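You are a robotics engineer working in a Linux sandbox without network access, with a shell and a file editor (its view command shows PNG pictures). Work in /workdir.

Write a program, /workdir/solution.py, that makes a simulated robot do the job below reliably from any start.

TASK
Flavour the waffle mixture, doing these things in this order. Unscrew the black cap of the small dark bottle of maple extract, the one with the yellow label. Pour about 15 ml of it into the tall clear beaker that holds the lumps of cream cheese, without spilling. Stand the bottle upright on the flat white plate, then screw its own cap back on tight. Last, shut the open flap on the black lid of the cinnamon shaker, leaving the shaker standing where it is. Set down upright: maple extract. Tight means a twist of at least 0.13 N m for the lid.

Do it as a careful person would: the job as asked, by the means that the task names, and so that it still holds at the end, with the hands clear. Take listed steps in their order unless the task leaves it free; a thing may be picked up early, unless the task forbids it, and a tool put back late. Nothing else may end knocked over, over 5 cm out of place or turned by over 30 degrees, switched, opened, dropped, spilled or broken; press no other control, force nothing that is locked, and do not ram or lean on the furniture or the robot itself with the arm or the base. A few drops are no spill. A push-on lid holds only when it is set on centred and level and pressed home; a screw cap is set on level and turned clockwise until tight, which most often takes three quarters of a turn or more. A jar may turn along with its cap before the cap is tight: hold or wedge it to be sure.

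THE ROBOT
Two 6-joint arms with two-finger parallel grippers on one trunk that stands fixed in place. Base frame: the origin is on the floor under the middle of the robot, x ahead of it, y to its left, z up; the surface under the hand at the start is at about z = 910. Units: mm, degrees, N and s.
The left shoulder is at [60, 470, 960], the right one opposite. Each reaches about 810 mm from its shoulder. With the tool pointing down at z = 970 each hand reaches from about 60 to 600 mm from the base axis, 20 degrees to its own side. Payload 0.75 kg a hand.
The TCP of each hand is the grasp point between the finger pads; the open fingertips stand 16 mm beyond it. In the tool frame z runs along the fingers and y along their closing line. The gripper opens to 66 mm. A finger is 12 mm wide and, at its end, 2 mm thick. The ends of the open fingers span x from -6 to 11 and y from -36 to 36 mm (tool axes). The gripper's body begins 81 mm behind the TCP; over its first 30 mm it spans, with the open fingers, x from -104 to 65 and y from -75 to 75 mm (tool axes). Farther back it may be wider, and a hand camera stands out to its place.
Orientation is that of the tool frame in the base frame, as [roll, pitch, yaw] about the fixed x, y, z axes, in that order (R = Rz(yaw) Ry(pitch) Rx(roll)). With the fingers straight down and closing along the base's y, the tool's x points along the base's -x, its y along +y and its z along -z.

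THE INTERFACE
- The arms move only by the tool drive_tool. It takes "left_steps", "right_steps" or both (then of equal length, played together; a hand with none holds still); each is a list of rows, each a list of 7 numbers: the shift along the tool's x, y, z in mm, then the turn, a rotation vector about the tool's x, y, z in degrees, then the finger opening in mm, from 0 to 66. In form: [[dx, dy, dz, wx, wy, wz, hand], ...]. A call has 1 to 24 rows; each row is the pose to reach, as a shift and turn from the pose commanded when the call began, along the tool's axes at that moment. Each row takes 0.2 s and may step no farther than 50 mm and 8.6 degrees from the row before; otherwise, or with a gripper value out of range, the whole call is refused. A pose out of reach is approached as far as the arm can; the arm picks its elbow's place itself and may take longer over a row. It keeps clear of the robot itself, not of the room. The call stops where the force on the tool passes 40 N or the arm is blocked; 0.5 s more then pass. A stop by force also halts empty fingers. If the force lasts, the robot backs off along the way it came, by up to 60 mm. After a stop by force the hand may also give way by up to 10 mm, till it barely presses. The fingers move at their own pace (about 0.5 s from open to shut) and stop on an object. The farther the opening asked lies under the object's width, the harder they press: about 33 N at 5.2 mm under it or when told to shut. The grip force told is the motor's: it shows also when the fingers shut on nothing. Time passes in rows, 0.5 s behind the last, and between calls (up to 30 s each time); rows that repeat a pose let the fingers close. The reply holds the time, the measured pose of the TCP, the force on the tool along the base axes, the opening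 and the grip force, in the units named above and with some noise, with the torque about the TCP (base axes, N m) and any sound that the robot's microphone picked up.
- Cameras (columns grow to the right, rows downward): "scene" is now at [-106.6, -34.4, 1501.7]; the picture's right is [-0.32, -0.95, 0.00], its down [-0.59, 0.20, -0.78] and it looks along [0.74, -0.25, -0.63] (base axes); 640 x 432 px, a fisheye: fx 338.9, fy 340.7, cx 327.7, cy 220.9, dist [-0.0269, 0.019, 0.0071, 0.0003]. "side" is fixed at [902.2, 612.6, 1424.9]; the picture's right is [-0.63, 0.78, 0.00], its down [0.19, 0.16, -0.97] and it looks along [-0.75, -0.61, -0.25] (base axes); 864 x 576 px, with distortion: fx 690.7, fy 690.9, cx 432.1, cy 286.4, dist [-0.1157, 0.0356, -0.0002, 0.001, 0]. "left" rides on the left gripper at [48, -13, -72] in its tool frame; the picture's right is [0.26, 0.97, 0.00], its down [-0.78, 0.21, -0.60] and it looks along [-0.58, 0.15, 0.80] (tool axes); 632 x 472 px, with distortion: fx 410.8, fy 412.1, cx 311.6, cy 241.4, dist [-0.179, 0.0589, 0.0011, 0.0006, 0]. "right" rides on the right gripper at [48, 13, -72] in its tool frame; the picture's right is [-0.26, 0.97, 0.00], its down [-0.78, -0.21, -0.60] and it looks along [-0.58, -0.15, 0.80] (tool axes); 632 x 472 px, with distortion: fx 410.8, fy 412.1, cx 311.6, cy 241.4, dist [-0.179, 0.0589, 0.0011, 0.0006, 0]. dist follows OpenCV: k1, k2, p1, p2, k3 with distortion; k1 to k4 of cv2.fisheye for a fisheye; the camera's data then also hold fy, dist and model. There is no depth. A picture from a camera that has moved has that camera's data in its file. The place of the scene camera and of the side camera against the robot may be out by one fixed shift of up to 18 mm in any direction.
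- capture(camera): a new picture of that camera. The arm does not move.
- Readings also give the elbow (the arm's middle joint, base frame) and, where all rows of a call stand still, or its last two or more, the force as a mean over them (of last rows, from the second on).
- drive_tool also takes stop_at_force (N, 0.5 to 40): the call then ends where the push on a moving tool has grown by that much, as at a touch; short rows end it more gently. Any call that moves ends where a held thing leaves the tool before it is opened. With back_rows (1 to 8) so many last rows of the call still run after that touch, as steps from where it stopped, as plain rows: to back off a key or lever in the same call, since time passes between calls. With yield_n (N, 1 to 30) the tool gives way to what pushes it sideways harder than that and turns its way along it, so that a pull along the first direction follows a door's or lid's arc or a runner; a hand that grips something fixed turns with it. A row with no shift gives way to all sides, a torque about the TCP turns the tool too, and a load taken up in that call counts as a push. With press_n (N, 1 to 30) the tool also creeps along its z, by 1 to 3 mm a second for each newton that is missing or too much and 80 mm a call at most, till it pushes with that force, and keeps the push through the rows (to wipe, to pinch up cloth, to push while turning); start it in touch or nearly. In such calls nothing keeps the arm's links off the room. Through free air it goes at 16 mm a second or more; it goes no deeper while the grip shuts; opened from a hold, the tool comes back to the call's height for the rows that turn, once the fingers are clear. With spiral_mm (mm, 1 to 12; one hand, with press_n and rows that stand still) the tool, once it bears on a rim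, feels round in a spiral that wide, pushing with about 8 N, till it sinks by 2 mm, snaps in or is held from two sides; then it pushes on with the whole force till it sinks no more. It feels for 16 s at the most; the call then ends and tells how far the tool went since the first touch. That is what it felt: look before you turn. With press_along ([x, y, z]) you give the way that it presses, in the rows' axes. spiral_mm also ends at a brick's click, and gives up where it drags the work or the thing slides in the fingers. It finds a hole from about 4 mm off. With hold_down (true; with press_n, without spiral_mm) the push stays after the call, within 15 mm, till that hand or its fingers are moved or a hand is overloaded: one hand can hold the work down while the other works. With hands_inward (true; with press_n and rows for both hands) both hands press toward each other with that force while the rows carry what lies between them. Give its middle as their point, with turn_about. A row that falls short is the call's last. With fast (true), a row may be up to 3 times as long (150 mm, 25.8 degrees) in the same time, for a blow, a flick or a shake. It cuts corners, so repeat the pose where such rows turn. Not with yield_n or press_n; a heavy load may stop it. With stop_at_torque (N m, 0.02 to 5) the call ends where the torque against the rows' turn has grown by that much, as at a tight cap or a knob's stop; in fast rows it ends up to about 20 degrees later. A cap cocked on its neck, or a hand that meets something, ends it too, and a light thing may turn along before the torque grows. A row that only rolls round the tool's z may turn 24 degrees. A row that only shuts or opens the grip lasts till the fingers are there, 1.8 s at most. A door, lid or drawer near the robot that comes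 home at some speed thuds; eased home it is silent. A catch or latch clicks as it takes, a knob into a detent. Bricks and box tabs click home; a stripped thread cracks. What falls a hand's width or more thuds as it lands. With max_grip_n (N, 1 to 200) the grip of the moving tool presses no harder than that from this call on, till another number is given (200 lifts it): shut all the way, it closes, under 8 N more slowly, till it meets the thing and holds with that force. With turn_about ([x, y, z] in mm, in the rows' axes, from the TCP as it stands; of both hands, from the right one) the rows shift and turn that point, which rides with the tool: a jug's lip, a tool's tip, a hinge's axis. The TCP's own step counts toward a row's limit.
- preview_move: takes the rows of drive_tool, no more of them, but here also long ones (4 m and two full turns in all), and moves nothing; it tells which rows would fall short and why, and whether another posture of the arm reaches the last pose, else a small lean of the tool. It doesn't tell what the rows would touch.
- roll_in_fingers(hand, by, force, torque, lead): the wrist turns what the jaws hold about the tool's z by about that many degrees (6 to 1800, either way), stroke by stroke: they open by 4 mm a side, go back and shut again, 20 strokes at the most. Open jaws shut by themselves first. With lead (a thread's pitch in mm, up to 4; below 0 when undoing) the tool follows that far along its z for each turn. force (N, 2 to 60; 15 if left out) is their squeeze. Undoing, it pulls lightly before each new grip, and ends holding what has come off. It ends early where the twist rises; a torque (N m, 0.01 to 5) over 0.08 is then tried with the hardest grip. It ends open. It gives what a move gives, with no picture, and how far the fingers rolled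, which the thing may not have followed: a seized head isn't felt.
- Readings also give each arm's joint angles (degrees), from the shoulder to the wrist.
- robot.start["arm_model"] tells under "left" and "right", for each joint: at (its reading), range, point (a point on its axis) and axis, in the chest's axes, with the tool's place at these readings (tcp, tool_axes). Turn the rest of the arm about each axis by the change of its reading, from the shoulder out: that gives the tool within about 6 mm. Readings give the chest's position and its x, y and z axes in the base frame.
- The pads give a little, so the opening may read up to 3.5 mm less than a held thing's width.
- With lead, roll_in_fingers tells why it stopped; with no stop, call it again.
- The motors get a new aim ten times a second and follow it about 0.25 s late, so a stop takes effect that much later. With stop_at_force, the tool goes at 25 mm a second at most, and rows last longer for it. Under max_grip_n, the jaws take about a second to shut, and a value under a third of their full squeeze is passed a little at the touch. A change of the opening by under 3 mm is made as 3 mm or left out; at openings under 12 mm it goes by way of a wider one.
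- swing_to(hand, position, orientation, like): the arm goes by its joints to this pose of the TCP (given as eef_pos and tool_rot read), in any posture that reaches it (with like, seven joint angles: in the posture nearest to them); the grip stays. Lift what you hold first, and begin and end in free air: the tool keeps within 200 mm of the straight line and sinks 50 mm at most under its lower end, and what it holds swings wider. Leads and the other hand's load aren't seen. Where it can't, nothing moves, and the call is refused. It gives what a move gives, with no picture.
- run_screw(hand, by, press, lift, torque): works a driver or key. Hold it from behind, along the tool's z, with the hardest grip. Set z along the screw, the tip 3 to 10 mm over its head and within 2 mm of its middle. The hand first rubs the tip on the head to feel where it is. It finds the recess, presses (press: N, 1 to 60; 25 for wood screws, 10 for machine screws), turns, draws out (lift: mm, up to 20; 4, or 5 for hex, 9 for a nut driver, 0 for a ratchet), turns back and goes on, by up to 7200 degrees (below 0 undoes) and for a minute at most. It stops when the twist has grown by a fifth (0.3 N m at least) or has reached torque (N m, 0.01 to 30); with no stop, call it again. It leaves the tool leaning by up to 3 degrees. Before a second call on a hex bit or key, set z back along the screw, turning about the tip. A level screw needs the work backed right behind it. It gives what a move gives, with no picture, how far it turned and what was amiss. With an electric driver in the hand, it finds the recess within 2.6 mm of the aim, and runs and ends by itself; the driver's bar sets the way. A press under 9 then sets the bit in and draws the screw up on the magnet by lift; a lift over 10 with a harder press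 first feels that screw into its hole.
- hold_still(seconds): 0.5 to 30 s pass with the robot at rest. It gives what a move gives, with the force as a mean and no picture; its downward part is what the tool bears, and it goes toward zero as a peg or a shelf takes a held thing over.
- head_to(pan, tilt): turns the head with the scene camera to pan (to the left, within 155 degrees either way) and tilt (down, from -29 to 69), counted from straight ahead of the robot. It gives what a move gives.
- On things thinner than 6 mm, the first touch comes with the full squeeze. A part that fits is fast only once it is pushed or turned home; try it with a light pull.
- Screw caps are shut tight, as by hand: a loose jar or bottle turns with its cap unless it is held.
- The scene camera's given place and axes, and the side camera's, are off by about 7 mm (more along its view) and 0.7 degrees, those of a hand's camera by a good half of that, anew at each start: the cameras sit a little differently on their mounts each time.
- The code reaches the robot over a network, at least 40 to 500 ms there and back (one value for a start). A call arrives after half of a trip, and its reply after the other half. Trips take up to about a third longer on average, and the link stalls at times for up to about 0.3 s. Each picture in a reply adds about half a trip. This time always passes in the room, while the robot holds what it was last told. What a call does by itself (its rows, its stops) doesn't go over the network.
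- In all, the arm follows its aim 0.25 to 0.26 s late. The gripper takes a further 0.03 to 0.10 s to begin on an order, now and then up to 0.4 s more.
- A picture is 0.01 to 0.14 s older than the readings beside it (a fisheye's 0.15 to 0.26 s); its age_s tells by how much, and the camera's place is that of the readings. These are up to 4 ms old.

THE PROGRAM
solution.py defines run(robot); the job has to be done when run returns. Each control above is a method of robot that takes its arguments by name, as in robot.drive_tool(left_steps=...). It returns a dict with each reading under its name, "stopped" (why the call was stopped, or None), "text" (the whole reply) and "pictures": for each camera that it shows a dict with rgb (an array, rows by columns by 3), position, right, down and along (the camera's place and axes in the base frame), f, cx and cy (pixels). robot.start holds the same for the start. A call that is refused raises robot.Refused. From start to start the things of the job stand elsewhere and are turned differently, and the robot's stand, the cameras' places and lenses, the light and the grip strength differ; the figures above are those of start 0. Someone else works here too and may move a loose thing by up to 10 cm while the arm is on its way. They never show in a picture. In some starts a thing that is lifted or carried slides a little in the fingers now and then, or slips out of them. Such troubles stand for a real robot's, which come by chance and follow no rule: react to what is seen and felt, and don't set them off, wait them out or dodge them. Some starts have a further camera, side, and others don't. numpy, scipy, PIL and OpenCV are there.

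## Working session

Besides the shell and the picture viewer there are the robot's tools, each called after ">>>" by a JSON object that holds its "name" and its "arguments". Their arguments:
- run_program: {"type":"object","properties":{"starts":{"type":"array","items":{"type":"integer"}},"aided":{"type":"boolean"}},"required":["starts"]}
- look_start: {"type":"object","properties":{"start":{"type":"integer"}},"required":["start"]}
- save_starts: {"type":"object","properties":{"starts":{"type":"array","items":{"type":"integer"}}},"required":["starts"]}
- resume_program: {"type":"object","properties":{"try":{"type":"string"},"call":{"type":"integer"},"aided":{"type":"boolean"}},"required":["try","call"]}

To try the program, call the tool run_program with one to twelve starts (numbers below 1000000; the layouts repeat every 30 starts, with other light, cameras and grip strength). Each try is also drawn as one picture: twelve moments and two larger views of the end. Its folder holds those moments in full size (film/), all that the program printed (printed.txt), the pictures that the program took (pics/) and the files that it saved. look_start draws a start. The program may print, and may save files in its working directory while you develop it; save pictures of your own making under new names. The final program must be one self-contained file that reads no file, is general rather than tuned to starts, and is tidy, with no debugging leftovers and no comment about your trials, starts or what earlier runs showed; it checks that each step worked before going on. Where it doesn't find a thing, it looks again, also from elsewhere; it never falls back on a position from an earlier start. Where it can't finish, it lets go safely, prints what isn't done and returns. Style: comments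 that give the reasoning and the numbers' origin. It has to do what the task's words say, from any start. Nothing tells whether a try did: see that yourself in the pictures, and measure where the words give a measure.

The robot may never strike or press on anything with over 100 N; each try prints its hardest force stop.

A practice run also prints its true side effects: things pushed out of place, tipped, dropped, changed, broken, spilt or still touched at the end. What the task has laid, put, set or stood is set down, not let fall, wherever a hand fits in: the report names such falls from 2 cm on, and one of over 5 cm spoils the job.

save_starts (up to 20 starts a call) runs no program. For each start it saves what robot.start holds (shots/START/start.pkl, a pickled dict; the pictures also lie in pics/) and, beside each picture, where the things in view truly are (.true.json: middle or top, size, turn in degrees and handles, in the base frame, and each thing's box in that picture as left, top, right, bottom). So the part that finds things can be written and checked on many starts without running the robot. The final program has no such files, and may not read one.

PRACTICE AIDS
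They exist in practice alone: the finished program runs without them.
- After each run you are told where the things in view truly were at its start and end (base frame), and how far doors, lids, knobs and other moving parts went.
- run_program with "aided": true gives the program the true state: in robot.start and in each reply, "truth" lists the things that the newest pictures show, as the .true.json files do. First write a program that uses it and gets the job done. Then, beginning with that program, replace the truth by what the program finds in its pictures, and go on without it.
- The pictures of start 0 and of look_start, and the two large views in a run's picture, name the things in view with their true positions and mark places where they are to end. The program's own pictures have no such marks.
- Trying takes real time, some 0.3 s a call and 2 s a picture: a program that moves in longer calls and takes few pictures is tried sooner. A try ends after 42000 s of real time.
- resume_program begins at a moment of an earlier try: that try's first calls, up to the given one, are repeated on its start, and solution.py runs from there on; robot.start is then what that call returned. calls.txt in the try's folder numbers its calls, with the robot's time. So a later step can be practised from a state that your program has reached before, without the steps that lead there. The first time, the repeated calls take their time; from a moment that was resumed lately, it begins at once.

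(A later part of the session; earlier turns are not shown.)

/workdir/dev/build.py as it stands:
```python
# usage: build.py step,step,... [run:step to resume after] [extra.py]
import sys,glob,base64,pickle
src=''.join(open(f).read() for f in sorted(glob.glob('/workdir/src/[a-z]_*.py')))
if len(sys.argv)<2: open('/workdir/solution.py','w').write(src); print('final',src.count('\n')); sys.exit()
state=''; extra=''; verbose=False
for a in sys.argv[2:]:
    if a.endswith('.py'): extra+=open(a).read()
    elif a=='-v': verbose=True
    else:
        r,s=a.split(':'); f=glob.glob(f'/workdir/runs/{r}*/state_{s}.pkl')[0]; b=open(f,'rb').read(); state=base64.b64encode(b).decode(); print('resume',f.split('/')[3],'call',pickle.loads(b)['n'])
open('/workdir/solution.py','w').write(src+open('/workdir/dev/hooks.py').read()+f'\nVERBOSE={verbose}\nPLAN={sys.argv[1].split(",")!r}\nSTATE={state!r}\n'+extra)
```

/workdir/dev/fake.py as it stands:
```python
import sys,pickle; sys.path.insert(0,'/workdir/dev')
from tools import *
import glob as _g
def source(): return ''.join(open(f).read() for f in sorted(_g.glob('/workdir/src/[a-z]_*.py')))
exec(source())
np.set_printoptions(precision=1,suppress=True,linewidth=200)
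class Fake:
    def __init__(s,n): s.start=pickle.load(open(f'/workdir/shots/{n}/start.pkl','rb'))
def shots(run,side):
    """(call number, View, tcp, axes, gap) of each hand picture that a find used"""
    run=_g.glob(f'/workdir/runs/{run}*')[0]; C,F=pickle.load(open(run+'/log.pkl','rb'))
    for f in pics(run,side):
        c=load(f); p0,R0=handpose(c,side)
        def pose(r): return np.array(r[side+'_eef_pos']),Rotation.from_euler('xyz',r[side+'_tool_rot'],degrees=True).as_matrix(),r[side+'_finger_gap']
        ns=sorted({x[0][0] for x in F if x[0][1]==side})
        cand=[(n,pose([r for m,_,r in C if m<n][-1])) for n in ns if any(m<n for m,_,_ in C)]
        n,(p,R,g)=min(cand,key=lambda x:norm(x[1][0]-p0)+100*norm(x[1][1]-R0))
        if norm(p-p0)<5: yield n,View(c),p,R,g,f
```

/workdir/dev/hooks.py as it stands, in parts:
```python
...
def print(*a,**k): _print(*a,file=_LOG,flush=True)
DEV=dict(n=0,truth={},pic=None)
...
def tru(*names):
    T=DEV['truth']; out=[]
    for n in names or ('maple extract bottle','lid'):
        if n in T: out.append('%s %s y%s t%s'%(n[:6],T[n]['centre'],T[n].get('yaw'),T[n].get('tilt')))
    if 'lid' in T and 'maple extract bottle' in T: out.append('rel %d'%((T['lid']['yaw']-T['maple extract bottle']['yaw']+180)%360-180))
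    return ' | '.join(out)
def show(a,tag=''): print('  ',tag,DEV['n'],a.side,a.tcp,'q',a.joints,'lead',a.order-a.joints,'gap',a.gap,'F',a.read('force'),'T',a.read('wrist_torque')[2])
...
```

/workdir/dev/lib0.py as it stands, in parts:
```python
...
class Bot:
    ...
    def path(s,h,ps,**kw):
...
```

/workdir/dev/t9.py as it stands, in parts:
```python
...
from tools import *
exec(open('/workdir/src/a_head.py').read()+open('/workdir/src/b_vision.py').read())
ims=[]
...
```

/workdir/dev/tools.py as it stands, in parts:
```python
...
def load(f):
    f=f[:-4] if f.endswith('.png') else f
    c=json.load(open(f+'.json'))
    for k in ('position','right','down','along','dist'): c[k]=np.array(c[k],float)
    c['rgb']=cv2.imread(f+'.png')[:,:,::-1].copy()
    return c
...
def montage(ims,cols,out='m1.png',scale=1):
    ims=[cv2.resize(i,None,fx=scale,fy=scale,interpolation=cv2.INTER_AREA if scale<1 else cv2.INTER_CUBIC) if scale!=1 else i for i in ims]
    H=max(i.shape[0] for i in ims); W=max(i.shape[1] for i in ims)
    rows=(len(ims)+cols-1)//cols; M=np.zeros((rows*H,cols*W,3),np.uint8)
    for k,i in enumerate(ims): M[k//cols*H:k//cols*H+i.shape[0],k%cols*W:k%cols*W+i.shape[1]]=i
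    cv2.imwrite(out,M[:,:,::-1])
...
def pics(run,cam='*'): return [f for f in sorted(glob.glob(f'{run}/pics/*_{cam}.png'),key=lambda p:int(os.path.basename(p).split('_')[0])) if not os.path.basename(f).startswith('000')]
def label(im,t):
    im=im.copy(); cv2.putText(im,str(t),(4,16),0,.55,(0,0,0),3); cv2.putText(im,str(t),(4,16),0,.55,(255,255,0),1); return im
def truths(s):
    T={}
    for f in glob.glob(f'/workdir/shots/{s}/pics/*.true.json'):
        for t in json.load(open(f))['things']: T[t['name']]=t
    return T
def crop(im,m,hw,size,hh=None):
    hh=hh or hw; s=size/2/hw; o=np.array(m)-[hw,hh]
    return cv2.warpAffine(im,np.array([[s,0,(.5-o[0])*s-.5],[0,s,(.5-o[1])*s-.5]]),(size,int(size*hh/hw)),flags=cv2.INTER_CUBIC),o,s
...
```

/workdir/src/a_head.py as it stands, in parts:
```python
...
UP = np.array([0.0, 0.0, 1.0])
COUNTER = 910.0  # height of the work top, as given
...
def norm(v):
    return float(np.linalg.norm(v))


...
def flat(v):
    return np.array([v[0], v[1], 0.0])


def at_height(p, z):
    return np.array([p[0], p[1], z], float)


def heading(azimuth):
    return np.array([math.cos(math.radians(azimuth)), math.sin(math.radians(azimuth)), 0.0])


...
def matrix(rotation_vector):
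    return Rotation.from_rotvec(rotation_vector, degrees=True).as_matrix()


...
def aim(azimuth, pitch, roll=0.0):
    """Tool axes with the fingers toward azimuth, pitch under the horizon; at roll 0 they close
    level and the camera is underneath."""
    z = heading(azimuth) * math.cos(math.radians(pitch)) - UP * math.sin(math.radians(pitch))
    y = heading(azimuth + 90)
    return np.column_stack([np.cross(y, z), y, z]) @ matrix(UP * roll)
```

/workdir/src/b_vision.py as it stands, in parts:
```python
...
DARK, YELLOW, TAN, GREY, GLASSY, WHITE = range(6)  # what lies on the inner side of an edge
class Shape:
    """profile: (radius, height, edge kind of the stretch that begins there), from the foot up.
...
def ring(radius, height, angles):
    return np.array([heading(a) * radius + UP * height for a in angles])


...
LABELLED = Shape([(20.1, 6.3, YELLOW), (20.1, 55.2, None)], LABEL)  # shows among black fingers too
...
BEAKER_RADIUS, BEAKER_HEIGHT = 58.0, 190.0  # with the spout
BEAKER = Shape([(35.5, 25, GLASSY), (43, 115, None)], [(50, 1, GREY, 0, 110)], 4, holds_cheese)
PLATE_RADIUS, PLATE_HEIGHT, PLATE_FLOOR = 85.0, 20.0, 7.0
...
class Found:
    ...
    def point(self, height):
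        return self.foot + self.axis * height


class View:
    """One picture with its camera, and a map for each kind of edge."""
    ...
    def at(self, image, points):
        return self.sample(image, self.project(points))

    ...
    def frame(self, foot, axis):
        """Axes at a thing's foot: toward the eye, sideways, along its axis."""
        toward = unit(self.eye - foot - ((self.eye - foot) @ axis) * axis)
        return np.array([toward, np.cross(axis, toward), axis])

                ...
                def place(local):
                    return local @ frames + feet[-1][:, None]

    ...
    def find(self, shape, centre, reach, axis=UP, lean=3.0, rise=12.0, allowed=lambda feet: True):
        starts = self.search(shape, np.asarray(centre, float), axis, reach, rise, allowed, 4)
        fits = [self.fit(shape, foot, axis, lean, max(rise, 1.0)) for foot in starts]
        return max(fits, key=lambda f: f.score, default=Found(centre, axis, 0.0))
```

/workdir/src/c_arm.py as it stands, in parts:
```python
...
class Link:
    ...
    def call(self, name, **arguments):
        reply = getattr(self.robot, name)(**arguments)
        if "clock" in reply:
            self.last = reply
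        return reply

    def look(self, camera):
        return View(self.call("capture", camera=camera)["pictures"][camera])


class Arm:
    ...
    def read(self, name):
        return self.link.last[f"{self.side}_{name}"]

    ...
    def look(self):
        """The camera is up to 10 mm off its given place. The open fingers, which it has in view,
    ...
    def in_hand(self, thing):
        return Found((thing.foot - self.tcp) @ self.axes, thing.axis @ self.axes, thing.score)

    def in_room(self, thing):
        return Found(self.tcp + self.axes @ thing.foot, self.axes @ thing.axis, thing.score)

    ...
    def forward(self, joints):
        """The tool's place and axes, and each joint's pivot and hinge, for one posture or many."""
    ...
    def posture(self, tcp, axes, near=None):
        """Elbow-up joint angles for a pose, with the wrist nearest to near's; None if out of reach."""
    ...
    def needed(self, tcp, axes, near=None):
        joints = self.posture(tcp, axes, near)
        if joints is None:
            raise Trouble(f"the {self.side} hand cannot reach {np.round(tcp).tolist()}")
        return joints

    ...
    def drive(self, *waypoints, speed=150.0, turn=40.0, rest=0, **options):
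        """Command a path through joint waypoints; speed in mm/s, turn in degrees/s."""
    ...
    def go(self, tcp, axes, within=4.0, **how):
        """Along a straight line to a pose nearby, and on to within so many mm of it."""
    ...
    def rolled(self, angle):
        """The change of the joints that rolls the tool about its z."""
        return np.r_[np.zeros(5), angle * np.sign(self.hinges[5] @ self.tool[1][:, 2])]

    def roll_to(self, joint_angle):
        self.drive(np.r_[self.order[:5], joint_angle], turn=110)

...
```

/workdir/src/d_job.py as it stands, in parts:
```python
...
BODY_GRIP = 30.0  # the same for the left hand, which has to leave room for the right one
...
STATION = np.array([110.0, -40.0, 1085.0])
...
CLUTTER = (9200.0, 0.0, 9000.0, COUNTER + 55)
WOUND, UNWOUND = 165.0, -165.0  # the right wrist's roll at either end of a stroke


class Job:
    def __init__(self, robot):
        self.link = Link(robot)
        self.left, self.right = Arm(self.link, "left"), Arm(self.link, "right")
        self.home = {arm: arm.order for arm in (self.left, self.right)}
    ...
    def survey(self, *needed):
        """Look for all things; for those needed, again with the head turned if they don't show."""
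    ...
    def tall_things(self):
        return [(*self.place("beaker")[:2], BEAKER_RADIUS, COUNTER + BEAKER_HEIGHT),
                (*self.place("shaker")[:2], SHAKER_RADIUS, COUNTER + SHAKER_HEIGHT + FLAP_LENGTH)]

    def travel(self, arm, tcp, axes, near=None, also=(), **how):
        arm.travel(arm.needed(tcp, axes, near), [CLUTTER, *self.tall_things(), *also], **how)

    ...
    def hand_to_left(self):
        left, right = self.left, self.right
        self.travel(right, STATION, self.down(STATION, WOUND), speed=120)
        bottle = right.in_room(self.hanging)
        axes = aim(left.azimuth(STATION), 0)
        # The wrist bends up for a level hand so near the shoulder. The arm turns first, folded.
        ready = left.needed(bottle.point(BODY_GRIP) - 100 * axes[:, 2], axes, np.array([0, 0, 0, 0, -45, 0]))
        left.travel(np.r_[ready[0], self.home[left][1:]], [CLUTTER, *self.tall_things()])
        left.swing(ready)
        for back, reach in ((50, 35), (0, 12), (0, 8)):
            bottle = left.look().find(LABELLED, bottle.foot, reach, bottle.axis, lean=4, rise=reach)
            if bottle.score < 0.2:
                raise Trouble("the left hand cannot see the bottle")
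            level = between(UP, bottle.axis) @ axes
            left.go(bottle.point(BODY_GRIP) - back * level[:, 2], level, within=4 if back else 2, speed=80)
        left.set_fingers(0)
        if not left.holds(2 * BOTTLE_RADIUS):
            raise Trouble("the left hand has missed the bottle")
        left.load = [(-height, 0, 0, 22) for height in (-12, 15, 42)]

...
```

View /workdir/m2.png

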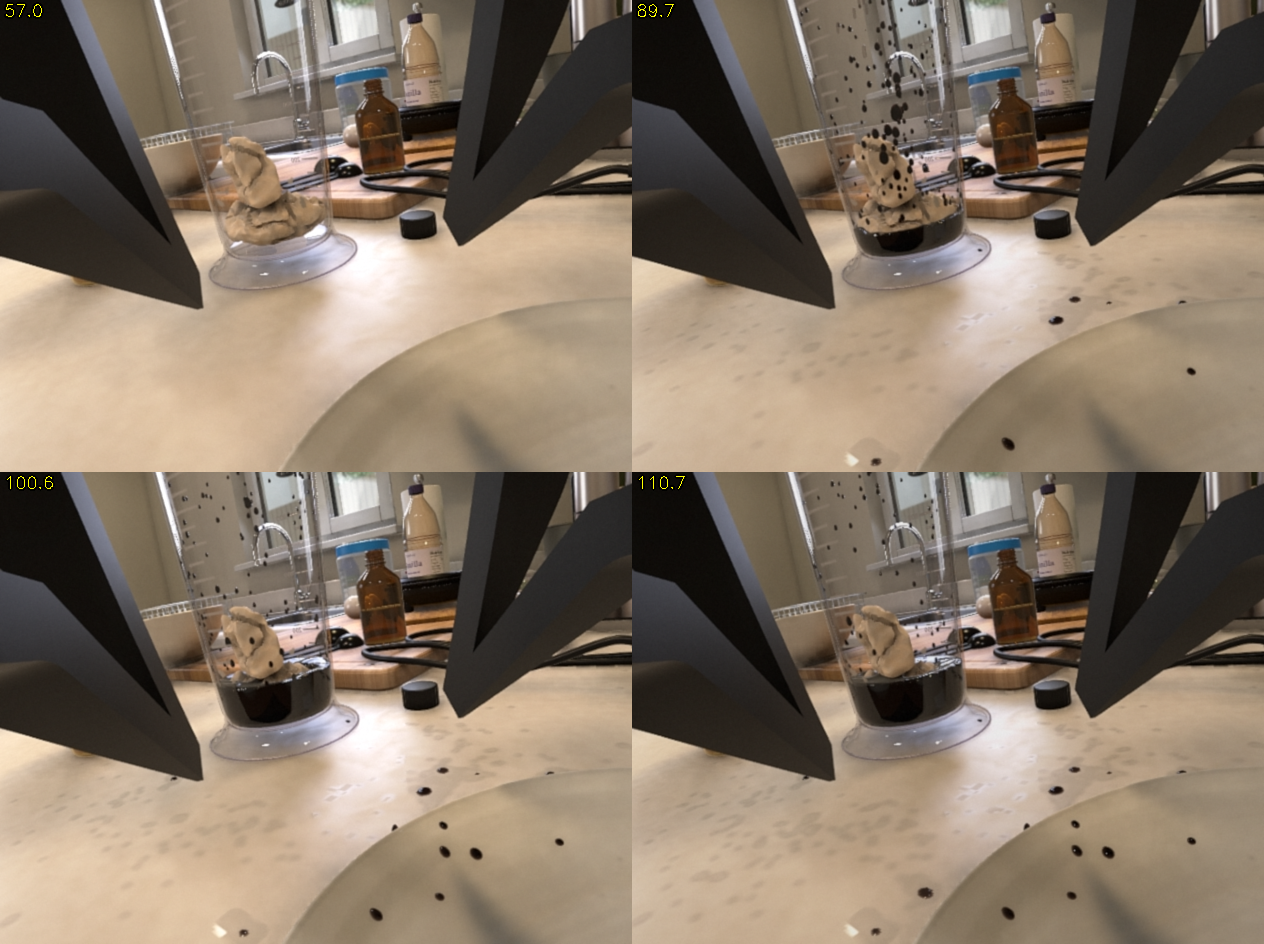

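View /workdir/m1.png

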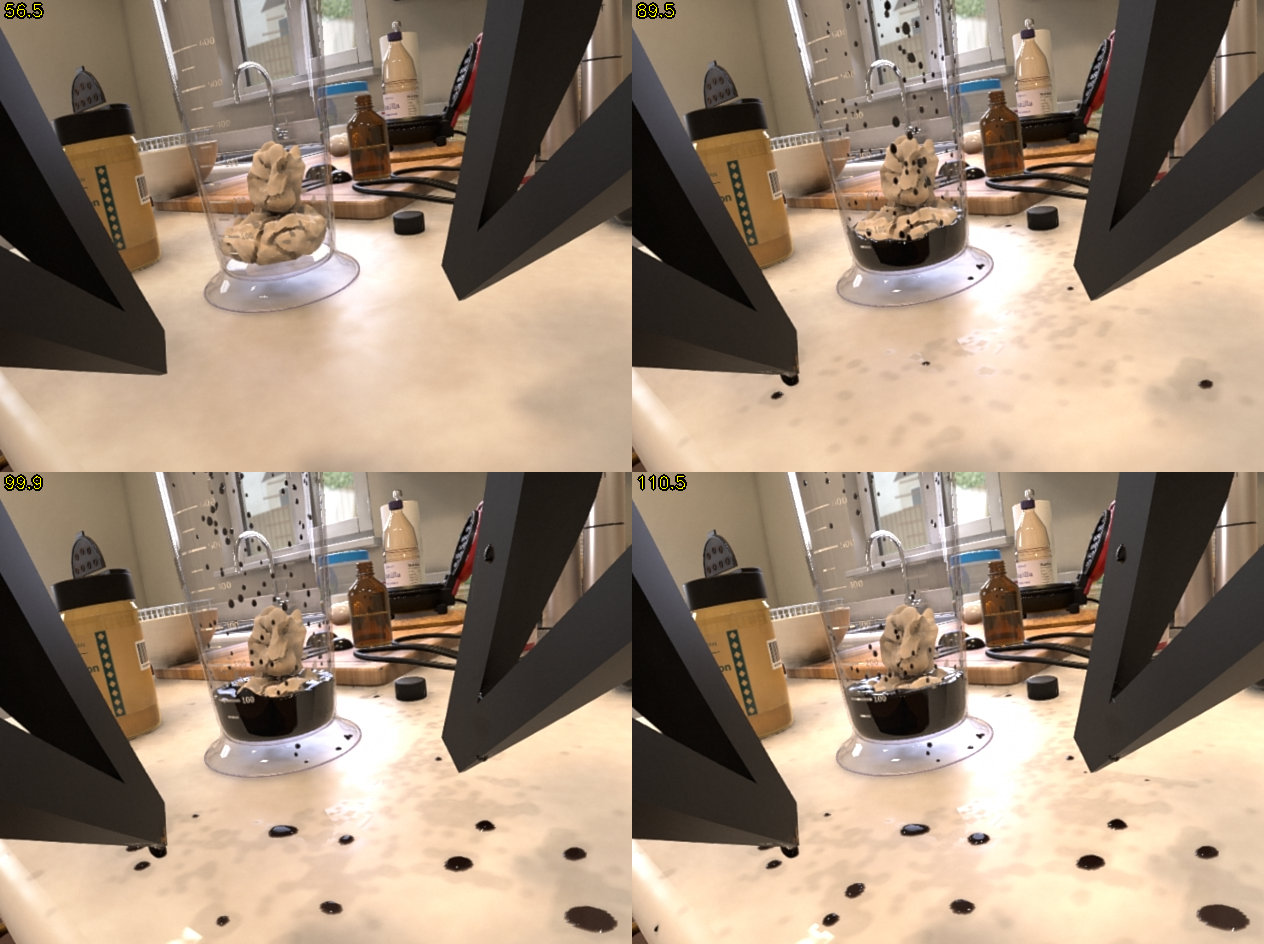

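```bash
cd /workdir; cat > dev/t19.py <<'E'
exec(open('/workdir/dev/fake.py').read())
run=_g.glob('/workdir/runs/'+sys.argv[1]+'*')[0]; fs=pics(run,'right')[-22:]
tl=[l.split()[3] for l in open(run+'/log.txt') if l.startswith('roll')]
ims=[label(cv2.resize(load(fs[i])['rgb'][::-1,::-1],None,fx=.6,fy=.6,interpolation=cv2.INTER_AREA),tl[i]) for i in range(4,16)]
montage(ims,4,'m1.png')
sc=pics(run,'scene')[-2:]; r=pics(run,'right')[-26:-23]
montage([load(f)['rgb'] for f in sc]+[load(f)['rgb'][::-1,::-1] for f in r[-2:]],2,'m2.png')
E
python3 dev/t19.py 023_start11; grep -n "maple\|mixing\|BEAKER\|LABELLED\|left \|right " runs/023_start11/log.txt | grep -v CAP | tail -22
```

```text
17:   fingers 0 70 left [ 127.4  -41.6 1018.2] q [ 81.   12.2 127.3  -5.  -51.1   6.1] lead [ 0.  -1.3  0.   0.  -0.2 -0.2] gap 35.6 F [2.2, -10.7, -0.2] T 0.01
18:== hand_to_left call 70 t 126.4 real 64 maple  [113.0, -44.0, 1031.0] y-62.0 t1 | lid [112.0, -44.0, 1071.0] y-62.0 t1 | rel 0
19:== unscrew call 73 t 136.6 real 14 maple  [112.0, -43.0, 1031.0] y-63.0 t1 | lid [111.0, -44.0, 1095.0] y-88.0 t3 | rel -25
20:   fingers 35 88 right [ 520.6 -451.7  931.1] q [ 2.3 22.2 84.1  0.  72.3  0.1] lead [-0.1  0.5  0.5  0.2  0.1  0. ] gap 35.4 F [8.5, 0.9, 3.2] T -0.06
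21:   fingers 66 90 right [ 521.1 -451.8 1029.5] q [ 2.2 19.1 69.9  0.2 89.   0.1] lead [-0.  -1.9  0.1 -0.  -0.1  0. ] gap 65.9 F [15.8, 1.3, 3.3] T 0.01
22:== park_cap call 90 t 166.0 real 41 maple  [112.0, -42.0, 1031.0] y-62.0 t1 | lid [529.0, -452.0, 919.0] y29.0 t0 | rel 91
23:   find (91, 'left') LABELLED 0.72 [126.3 -39.5 987.5] d [1.3 1.3 0. ] lean [3.1 0.4]
25:   find (94, 'right') BEAKER 0.90 [598.6 115.7 914.3] d [1.1 3.8 4.3] lean [ 0.7 -1.3]
26:mixing [605.0, 125.0, 1005.0] y98.0 t0 | rel 91
27:    98 left [ 633.1  165.6 1147.2] q [28.  25.2 56.1 -0.3 40.   0.3] lead [-0.2 -0.1 -1.5  0.3  0.3 -0.4] gap 35.4 F [-22.6, 12.4, -12.3] T 0.03
28:    99 left [ 635.   166.2 1157. ] q [ 27.9  25.5  54.3  -0.4  40.7 -34.4] lead [-0.  -2.5 -0.4  0.4 -0.5 -0.7] gap 35.4 F [-7.1, 4.8, -11.7] T -0.01
29:   find (100, 'right') LABELLED 0.59 [ 629.7  183.3 1140.6] d [-2.3 -5.1  3.5] lean [  7.6 -41.6]
30:   find (100, 'right') BEAKER 0.86 [598.7 116.4 914.2] d [ 0.1  0.7 -0. ] lean [ 0.5 -1.5]
31:axis [  7.6 -41.6  38.7] [  7.2 -40.4  40. ] maple  [630.0, 151.0, 1169.0] y-7.0 t49 | lid [529.0, -452.0, 919.0] y29.0 t0 | rel 36
32:    104 left [ 639.1  172.  1162.5] q [ 27.   25.8  52.9   1.2  41.4 -36.4] lead [-0.1 -3.  -0.7 -0.2 -0.2  0.2] gap 35.4 F [-2.0, 0.3, -11.7] T -0.02
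33:   find (105, 'right') LABELLED 0.60 [ 634.1  189.2 1146.1] d [-2.2 -4.9  3.5] lean [  7.2 -41.3]
34:maple  [634.0, 157.0, 1175.0] y-6.0 t49 | lid [529.0, -452.0, 919.0] y29.0 t0 | rel 35
35:    106 right [484.3  -8.1 980. ] q [47.5 31.4 67.8 -0.3 42.4  0.1] lead [ 0.1  0.1 -0.3  0.2 -0.6  0.3] gap 65.9 F [-9.7, -11.5, 0.1] T -0.03
36:   find (107, 'right') BEAKER 0.91 [601.  116.7 912.1] d [ 2.4  0.3 -2.1] lean [ 0.7 -0.9]
53:maple  [628.0, 158.0, 1180.0] y-19.0 t78 | lid [529.0, -452.0, 919.0] y29.0 t0 | rel 48
68:maple  [624.0, 159.0, 1179.0] y-28.0 t97 | lid [529.0, -452.0, 919.0] y29.0 t0 | rel 57
83:== x2 call 153 t 265.1 real 1747 maple  [622.0, 162.0, 1178.0] y-37.0 t115 | lid [529.0, -452.0, 919.0] y29.0 t0 | rel 66
```

View /workdir/m1.png

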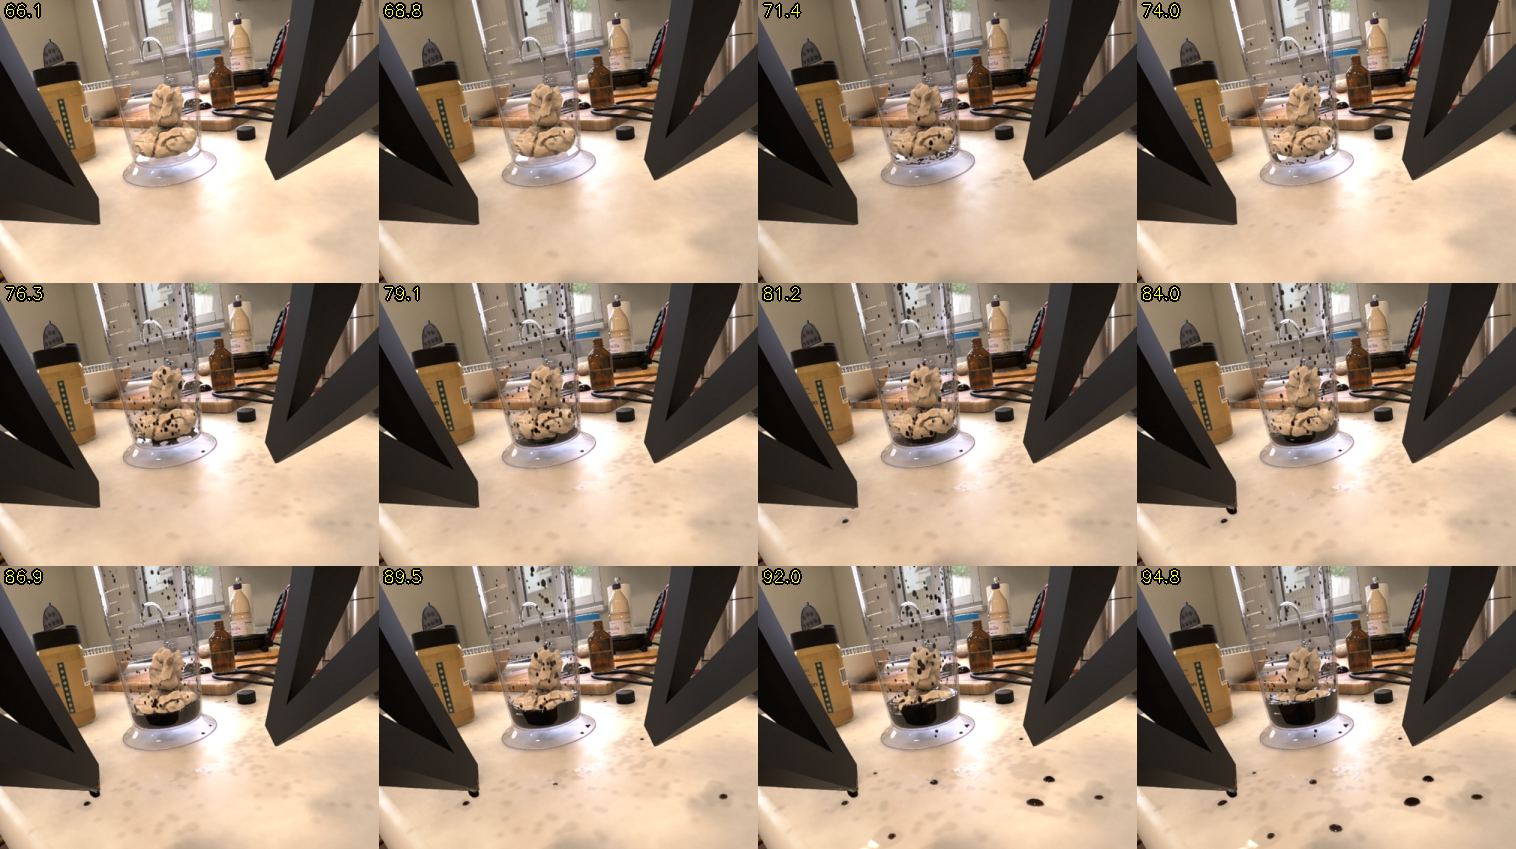

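View /workdir/m2.png

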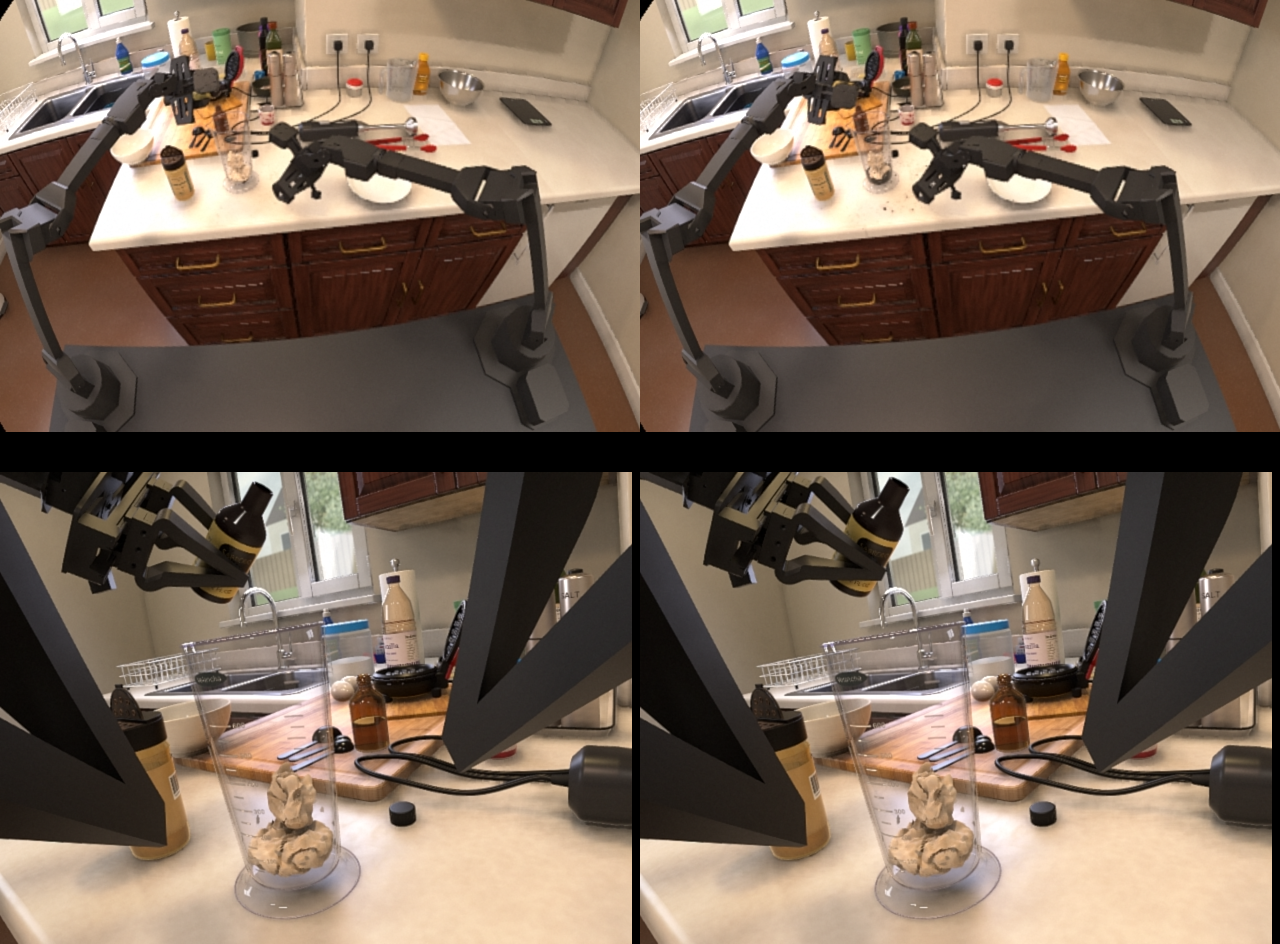

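```bash
cd /workdir; cat > dev/t20.py <<'E'
exec(open('/workdir/dev/fake.py').read())
ims=[]
for r,c,idx in (('023_start11',(282,255),(0,8,9,10,11,12,13,21)),('023_start8',(282,238),(0,10,11,12,13,14,15,21))):
    run='/workdir/runs/'+r; fs=pics(run,'right')[-22:]
    tl=[l.split()[3] for l in open(run+'/log.txt') if l.startswith('roll')]
    ims+=[label(crop(((load(fs[i])['rgb'][::-1,::-1]/255.)**.7*255).astype(np.uint8),c,70,400,45)[0],tl[i]) for i in idx]
montage(ims,4,'m1.png')
E
python3 dev/t20.py
```

```text
(no output)
```

View /workdir/m1.png

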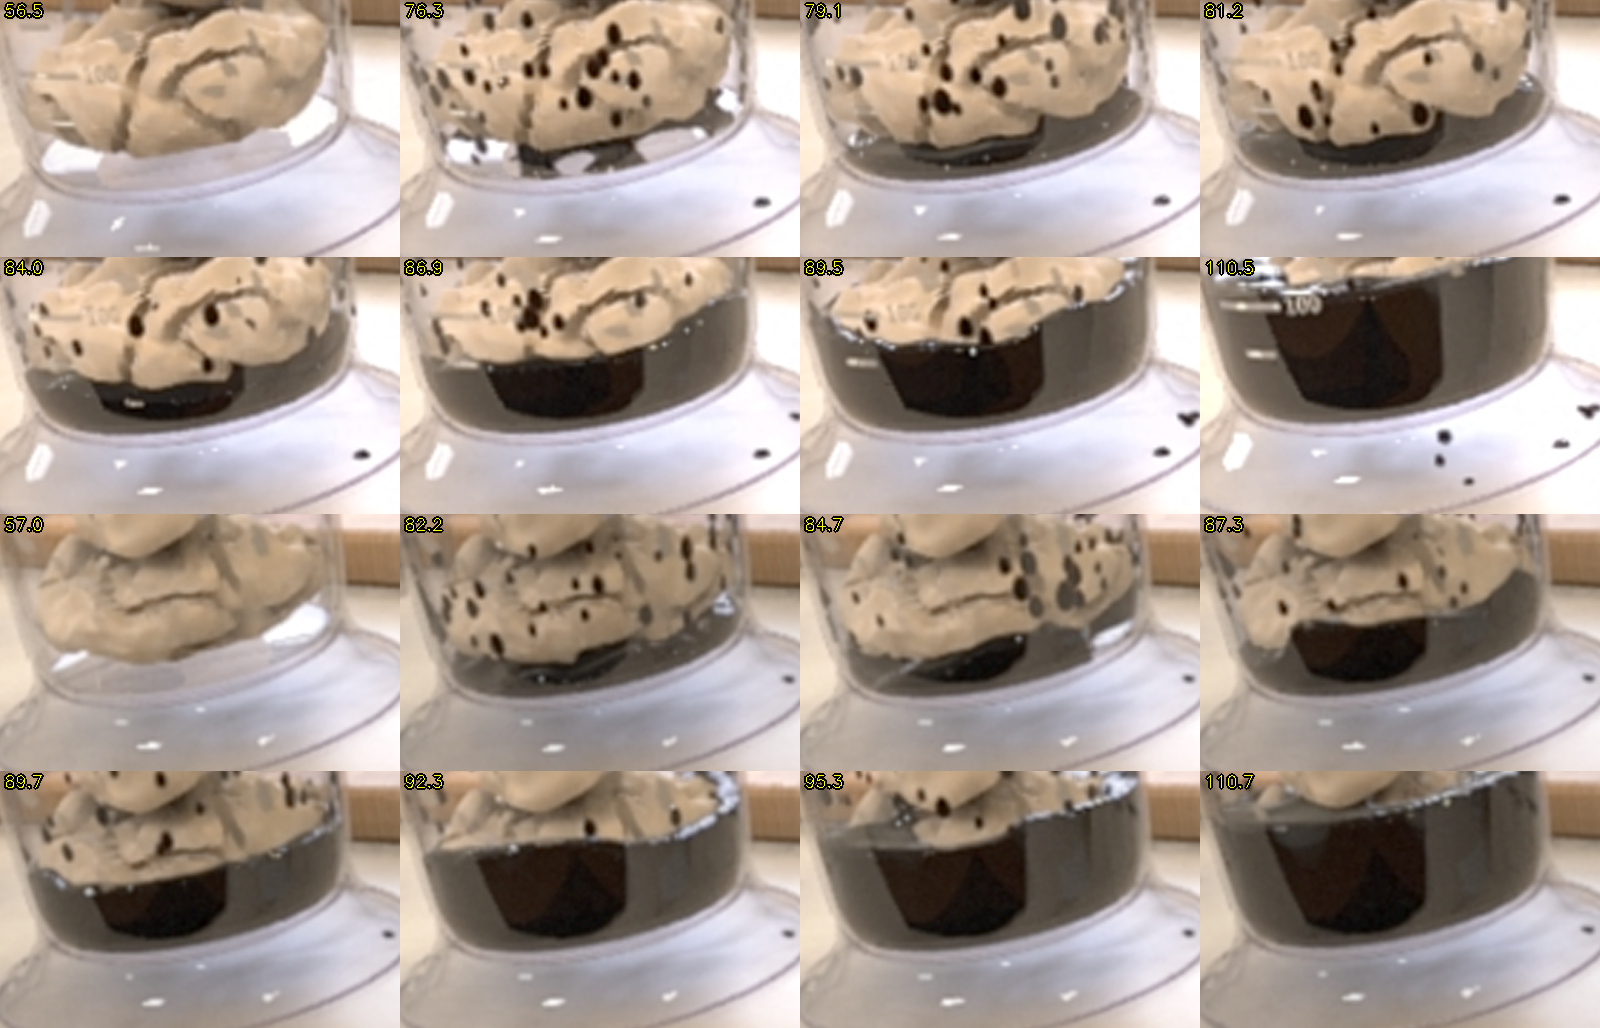

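```bash
cd /workdir; grep -n "maple\|mixing\|BEAKER\|LABELLED\|left \|right " runs/023_start8/log.txt | grep -v "CAP " | tail -18 | cut -c1-150; python3 - <<'E'
import sys; sys.path.insert(0,'dev')
from tools import *
for s in range(20):
    T=truths(s); b=T['mixing beaker']; print(s,b['centre'],b.get('size'),b.get('yaw'),'shaker',T['cinnamon shaker']['centre'][:2],T['cinnamon shaker'].get('yaw'),'plate',T['side plate']['centre'][:2])
print(T.keys())
E
```

```text
22:   fingers 66 87 right [ 407.6 -629.5 1021.1] q [-25.8   4.4  92.1   2.2  83.    1.1] lead [ 0.2 -1.8 -0.1 -0.4 -0.1  0.2] gap 66.0 F [3.3, -0.1, -
23:== park_cap call 87 t 144.8 real 36 maple  [104.0, -31.0, 1031.0] y149.0 t2 | lid [413.0, -617.0, 919.0] y-155.0 t0 | rel 56
24:   find (88, 'left') LABELLED 0.58 [110.2 -33.3 984.2] d [ 0.2  1.9 -2.1] lean [1.  0.2]
26:   find (91, 'right') BEAKER 0.82 [459.7  29.1 914.6] d [13.  22.1  4.6] lean [-0.1 -0.6]
27:mixing [450.0, 46.0, 1005.0] y-90.0 t0 | rel 56
28:    95 left [ 496.2   48.9 1147.6] q [43.9 15.2 71.5  0.3 34.7 -0.3] lead [-0.1 -0.3 -1.3 -0.3  0.2  0.2] gap 35.6 F [-13.1, 12.2, -9.7] T 0.02
29:    96 left [ 498.1   48.4 1156.5] q [ 43.9  15.3  70.1   0.   35.  -35. ] lead [-0.1 -2.3 -1.   0.1 -0.2 -0.2] gap 35.6 F [-1.1, 1.0, -8.6] T 0.01
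30:   find (97, 'right') LABELLED 0.71 [ 511.5   54.3 1139.5] d [ 11.1 -17.9   4.4] lean [ -6.3 -40. ]
31:   find (97, 'right') BEAKER 0.80 [458.9  30.3 914.3] d [-0.8  1.2 -0.3] lean [ 0.2 -0.5]
32:axis [ -6.3 -40.   40.6] [ -4.5 -41.   39.8] maple  [492.0, 39.0, 1169.0] y177.0 t47 | lid [413.0, -617.0, 919.0] y-155.0 t0 | rel 28
33:    99 left [ 499.5   88.6 1162.3] q [ 39.7   9.9  76.7   6.5  34.  -42.9] lead [-0.1 -2.3 -1.3  0.1  0.3 -0. ] gap 35.6 F [0.6, -0.8, -9.2] T 0.03
34:   find (100, 'right') LABELLED 0.66 [ 510.4   91.2 1145. ] d [  8.4 -21.2   4.1] lean [ -6.4 -39.9]
35:maple  [495.0, 79.0, 1175.0] y177.0 t47 | lid [413.0, -617.0, 919.0] y-155.0 t0 | rel 28
36:    101 right [ 353.8 -102.2  980.1] q [ 51.6   2.4 111.2  -1.2  28.2   2.2] lead [ 0.2  0.3 -0.8  1.  -0.1 -0.4] gap 66.0 F [-7.5, -10.3, -0.4] T 
37:   find (102, 'right') BEAKER 0.84 [460.7  32.4 912.6] d [ 1.8  2.  -1.7] lean [-0.3 -0.5]
54:maple  [489.0, 80.0, 1179.0] y151.0 t76 | lid [413.0, -617.0, 919.0] y-155.0 t0 | rel 54
69:maple  [486.0, 82.0, 1177.0] y133.0 t95 | lid [413.0, -617.0, 919.0] y-155.0 t0 | rel 72
84:== x2 call 148 t 221.0 real 1328 maple  [485.0, 84.0, 1175.0] y115.0 t113 | lid [413.0, -617.0, 919.0] y-155.0 t0 | rel 90
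0 [375.0, 64.0, 1005.0] [108.0, 100.0, 190.0] -117.0 shaker [380.0, 180.0] -90.0 plate [350.0, -232.0]Traceback (most recent call last):
  File "<stdin>", line 4, in <module>
KeyError: 'cinnamon shaker'
```

```bash
cd /workdir; cat > dev/t21.py <<'E'
exec(open('/workdir/dev/fake.py').read())
rows=[]
for r,K in (('023_start11',(601,117,912)),('023_start8',(461,32,912))):
    run='/workdir/runs/'+r; fs=pics(run,'right')[-22:]
    tl=[l.split()[3] for l in open(run+'/log.txt') if l.startswith('roll')]
    v0=View(load(fs[0])); b=v0.find(BEAKER,K,40,lean=3,rise=20); print(b.foot,b.score,v0.eye-b.foot)
    fr=v0.frame(b.foot,b.axis); H=np.arange(4,45,.25); A=np.arange(-80,81,1.)
    P=np.array([ring(34,h,A) for h in H])@fr+b.foot
    ref=v0.at(v0.light,P); ims=[]
    for i in (0,7,8,9,10,11,12,13,14,15,21):
        v=View(load(fs[i])); L=v.at(v.light,P); d=L<0.55*ref
        th=d.sum(0)*.25
        print(tl[i],np.percentile(th[15:-15],[10,25,50,75]),th[15:-15].mean().round(1),'low',np.median(H[np.argmax(d,0)]))
        im=(np.clip(v.at(v.rgb,P),0,1)**.7*255).astype(np.uint8); m=np.repeat((d*255).astype(np.uint8)[...,None],3,2)
        ims.append(label(np.vstack([im[::-1],m[::-1]]),tl[i]))
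    rows+=ims
montage(rows,11,'m1.png')
E
python3 dev/t21.py
```

```text
[595.7 117.1 918.2] 0.8991083146371636 [-175.5 -174.7   88.4]
56.5 [0. 0. 0. 0.] 0.0 low 4.0
74.0 [0.  0.  1.8 3.2] 2.2 low 17.0
76.3 [0.  2.  3.  6.8] 4.3 low 17.25
79.1 [ 4.2  7.1  8.2 10.2] 8.4 low 15.75
81.2 [6.2 7.  8.  9. ] 8.1 low 15.75
84.0 [ 8.8  9.   9.8 10.8] 10.0 low 15.75
86.9 [10.5 13.5 14.  15.4] 14.3 low 16.0
89.5 [15.  16.  17.5 18.6] 17.3 low 16.0
92.0 [16.5 18.8 20.8 22.2] 20.5 low 16.25
94.8 [19.5 21.2 22.5 23. ] 22.1 low 16.25
110.5 [21.2 22.8 24.8 26. ] 24.4 low 16.25
[463.6  41.1 924.4] 0.8318659239697752 [-178.3 -190.2   84.6]
57.0 [0. 0. 0. 0.] 0.0 low 4.0
74.3 [0.  0.  1.5 2.5] 1.7 low 16.25
77.2 [0. 0. 2. 4.] 2.3 low 16.25
79.5 [0.  1.  2.8 5. ] 3.6 low 18.5
82.2 [5.8 7.  8.  9. ] 8.3 low 15.75
84.7 [ 5.8  6.8  8.2 10. ] 8.6 low 15.75
87.3 [ 8.  10.5 13.2 14.1] 12.4 low 15.5
89.7 [10.8 12.5 14.  14.5] 13.8 low 15.5
92.3 [15.2 16.4 19.  21.8] 18.8 low 15.75
95.3 [19.2 21.  21.8 23. ] 22.0 low 15.75
110.7 [22.8 24.  25.  26. ] 24.8 low 15.5
```

View /workdir/m1.png

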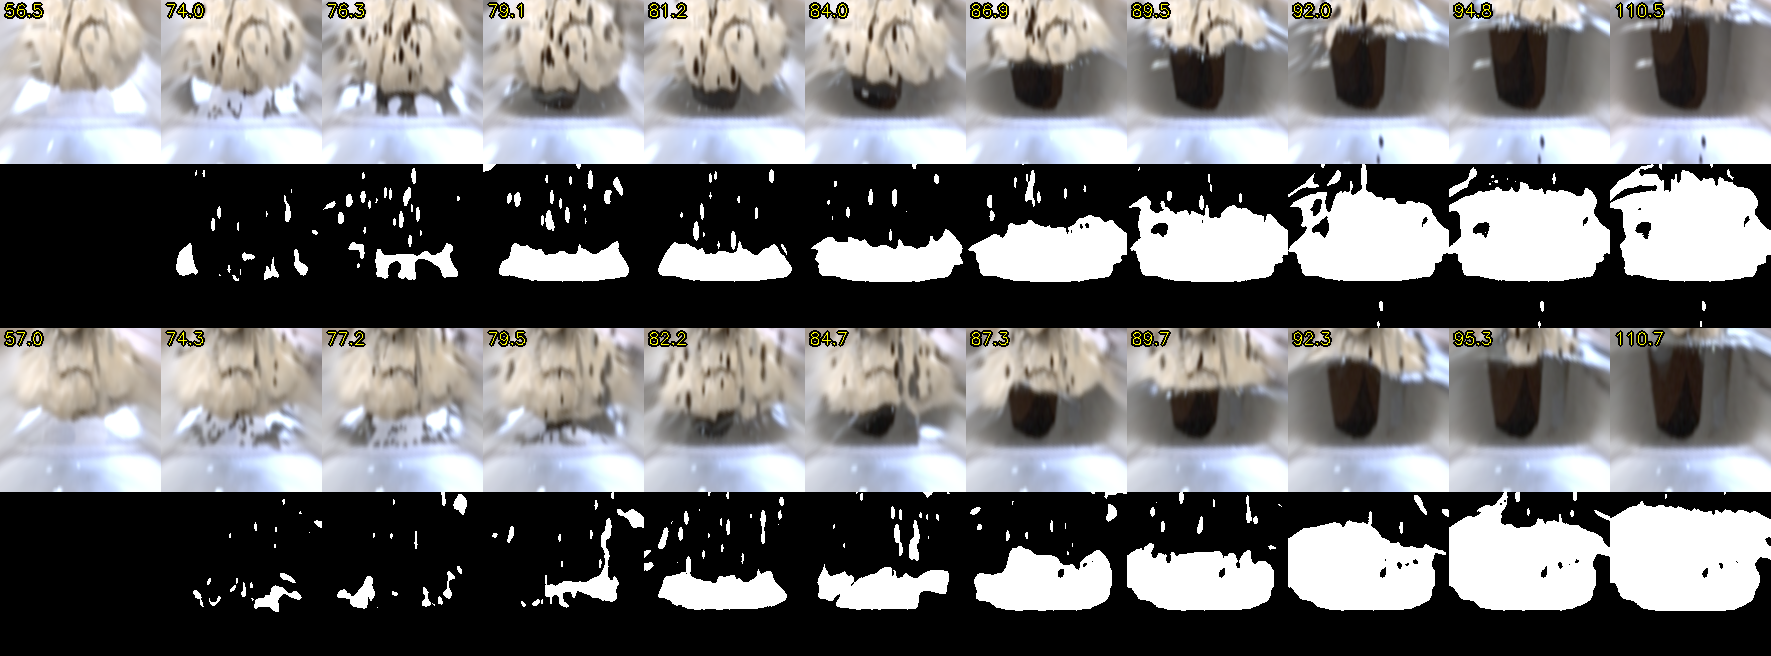

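```bash
cd /workdir; python3 - <<'E'
import re
p='src/b_vision.py'; s=open(p).read()
s=s.replace("BEAKER = Shape([(35.5, 25, GLASSY), (43, 115, None)], [(50, 1, GREY, 0, 110)], 4, holds_cheese)",
"BEAKER = Shape([(36.4, 26, GLASSY), (44, 118, None)], [(51.2, 1, GREY, 0, 110)], 4, holds_cheese)")
open(p,'w').write(s)
E
cat > src/e_pour.py <<'E'

    # ---- pouring

    def pour_pose(self, rim, height, roll):
        """The left hand beside a rim, where rolling it tips the bottle's mouth over the opening."""
        left = self.left
        azimuth = left.azimuth(rim + POUR_SIDE * heading(left.azimuth(rim) + 90))
        tcp = rim + POUR_SIDE * heading(azimuth + 90) - 6 * heading(azimuth) + UP * height
        for pitch in (30, 25, 20):  # steeper keeps the gripper's body higher; flatter reaches farther
            if left.posture(tcp + UP * (HOVER - height), aim(azimuth, pitch), WRIST_DOWN) is not None:
                break
        return tcp, aim(azimuth, pitch, roll)

    def line_up(self):
        """Bring the bottle over the rim. Each arm is up to 20 mm wrong about its own place, so the
        right hand's camera measures from the bottle to the beaker, in one picture."""
        left, right = self.left, self.right
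        self.survey("beaker")
        foot = self.place("beaker")
        azimuth = right.azimuth(foot)
        self.travel(right, at_height(foot - 200 * heading(azimuth), 1075), aim(azimuth, 48), self.home[right])
        beaker = right.look().find(BEAKER, foot, 50, lean=2, rise=20)
        if beaker.score < 0.4:
            return None
        if left.tcp[2] < STATION[2]:
            left.go(left.tcp + 110 * UP, left.axes, within=10, speed=100)
        tcp, axes = self.pour_pose(at_height(beaker.foot, COUNTER + BEAKER_HEIGHT), HOVER, 0)
        self.travel(left, tcp, axes, WRIST_DOWN, speed=120)
        axes = axes @ matrix(UP * READY_ROLL)
        left.go(tcp, axes, within=10)
        for step in range(6):
            view, believed = right.look(), left.in_room(self.held)
            beaker = view.find(BEAKER, beaker.foot, 15, lean=2, rise=15)
            bottle = view.find(LABELLED, believed.foot, 45, believed.axis, lean=5, rise=30)
            if beaker.score < 0.4 or bottle.score < 0.25:
                return None
            miss = self.pour_pose(beaker.point(BEAKER_HEIGHT), POUR_HEIGHT, 0)[0] - bottle.point(BODY_GRIP)
            if norm(miss) < 5:
                break
            left.go(left.tcp + (flat(miss) if norm(flat(miss)) > 10 else miss), axes, within=2.5, speed=60)
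        else:
            return None
        right.go(at_height(beaker.foot - 155 * heading(azimuth), COUNTER + 65), aim(azimuth, 52), within=8)
        view = right.look()
        again = view.find(BEAKER, beaker.foot, 15, lean=2, rise=15)
        return (view, again) if again.score > 0.4 and norm(flat(again.foot - beaker.foot)) < 12 else None

    def tilt(self):
        return math.degrees(math.acos(self.left.in_room(self.held).axis[2]))
E
python3 - <<'E'
p='/workdir/src/d_job.py'; s=open(p).read()
s=s.replace('''the right wrist's roll at either end of a stroke
''','''the right wrist's roll at either end of a stroke
WRIST_DOWN, WRIST_UP = np.array([0, 0, 0, 0, 45, 0]), np.array([0, 0, 0, 0, -45, 0])
# The left TCP from the rim's middle while it pours. The mouth, 61 mm from the TCP, and the bottle's
# shoulder, which might drip, are then over the opening, and the bottle stays 8 mm off the spout.
POUR_SIDE, POUR_HEIGHT, HOVER = 72.0, 42.0, 75.0
READY_ROLL = 35.0  # with the hand's pitch a tilt of 45 degrees; a full bottle runs from about 65
''')
s=s.replace("axes, np.array([0, 0, 0, 0, -45, 0]))","axes, WRIST_UP)")
open(p,'w').write(s)
E
cat > dev/x3.py <<'E'
def lineup(job):
    left=job.left
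    job.held=left.in_hand(left.look().find(LABELLED,left.tcp+left.axes[:,0]*BODY_GRIP,10,-left.axes[:,0],lean=5))
    v,b=job.line_up(); job.beaker=b; print(tru('mixing beaker','maple extract bottle')); show(left); show(job.right)
def x3(job):
    left,right=job.left,job.right
    v=right.look(); b=job.beaker; print('ref',DEV['n'])
    H=np.arange(10,100,.25); P=np.array([ring(34,h,np.arange(-65,66,1.)) for h in H])@v.frame(b.foot,b.axis)+b.foot
    ref=v.at(v.light,P)
    def meas(tag):
        v=right.look(); d=v.at(v.light,P)<.55*ref; th=d[H<34].sum(0)*.25
        print(tag,DEV['n'],'t',DEV['t'],'tilt %.1f'%job.tilt(),'specks %.3f'%d.mean(),np.percentile(th,[10,25,50,75]),'%.1f'%th.mean())
        return d.mean(),np.percentile(th,10)
    q=left.order; left.drive(q+left.rolled(17),turn=20); after=0
    for k in range(60):
        s,p=meas('step')
        after+=p>3 or after>0
        if after>AFTER: break
        left.drive(left.order+left.rolled(3 if s<.003 else 1.2),rest=2)
    left.drive(q,turn=40); meas('up'); job.link.call('hold_still',seconds=3); meas('settled'); print(tru())
def dump(job):
    left=job.left
    if left.tcp[0]>250:
        left.go(left.tcp+UP*35,left.axes,within=10); left.roll_to(0)
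        left.travel(left.needed(left.forward(job.station[left])[0]+UP*110,left.forward(job.station[left])[1],WRIST_UP),[CLUTTER,*job.tall_things()])
    left.drive(left.order+left.rolled(160),turn=40); job.link.call('hold_still',seconds=8)
AFTER=2
E
python3 dev/build.py dump 023_start8:park_cap dev/x3.py
```

```text
resume 023_start8 call 87
```

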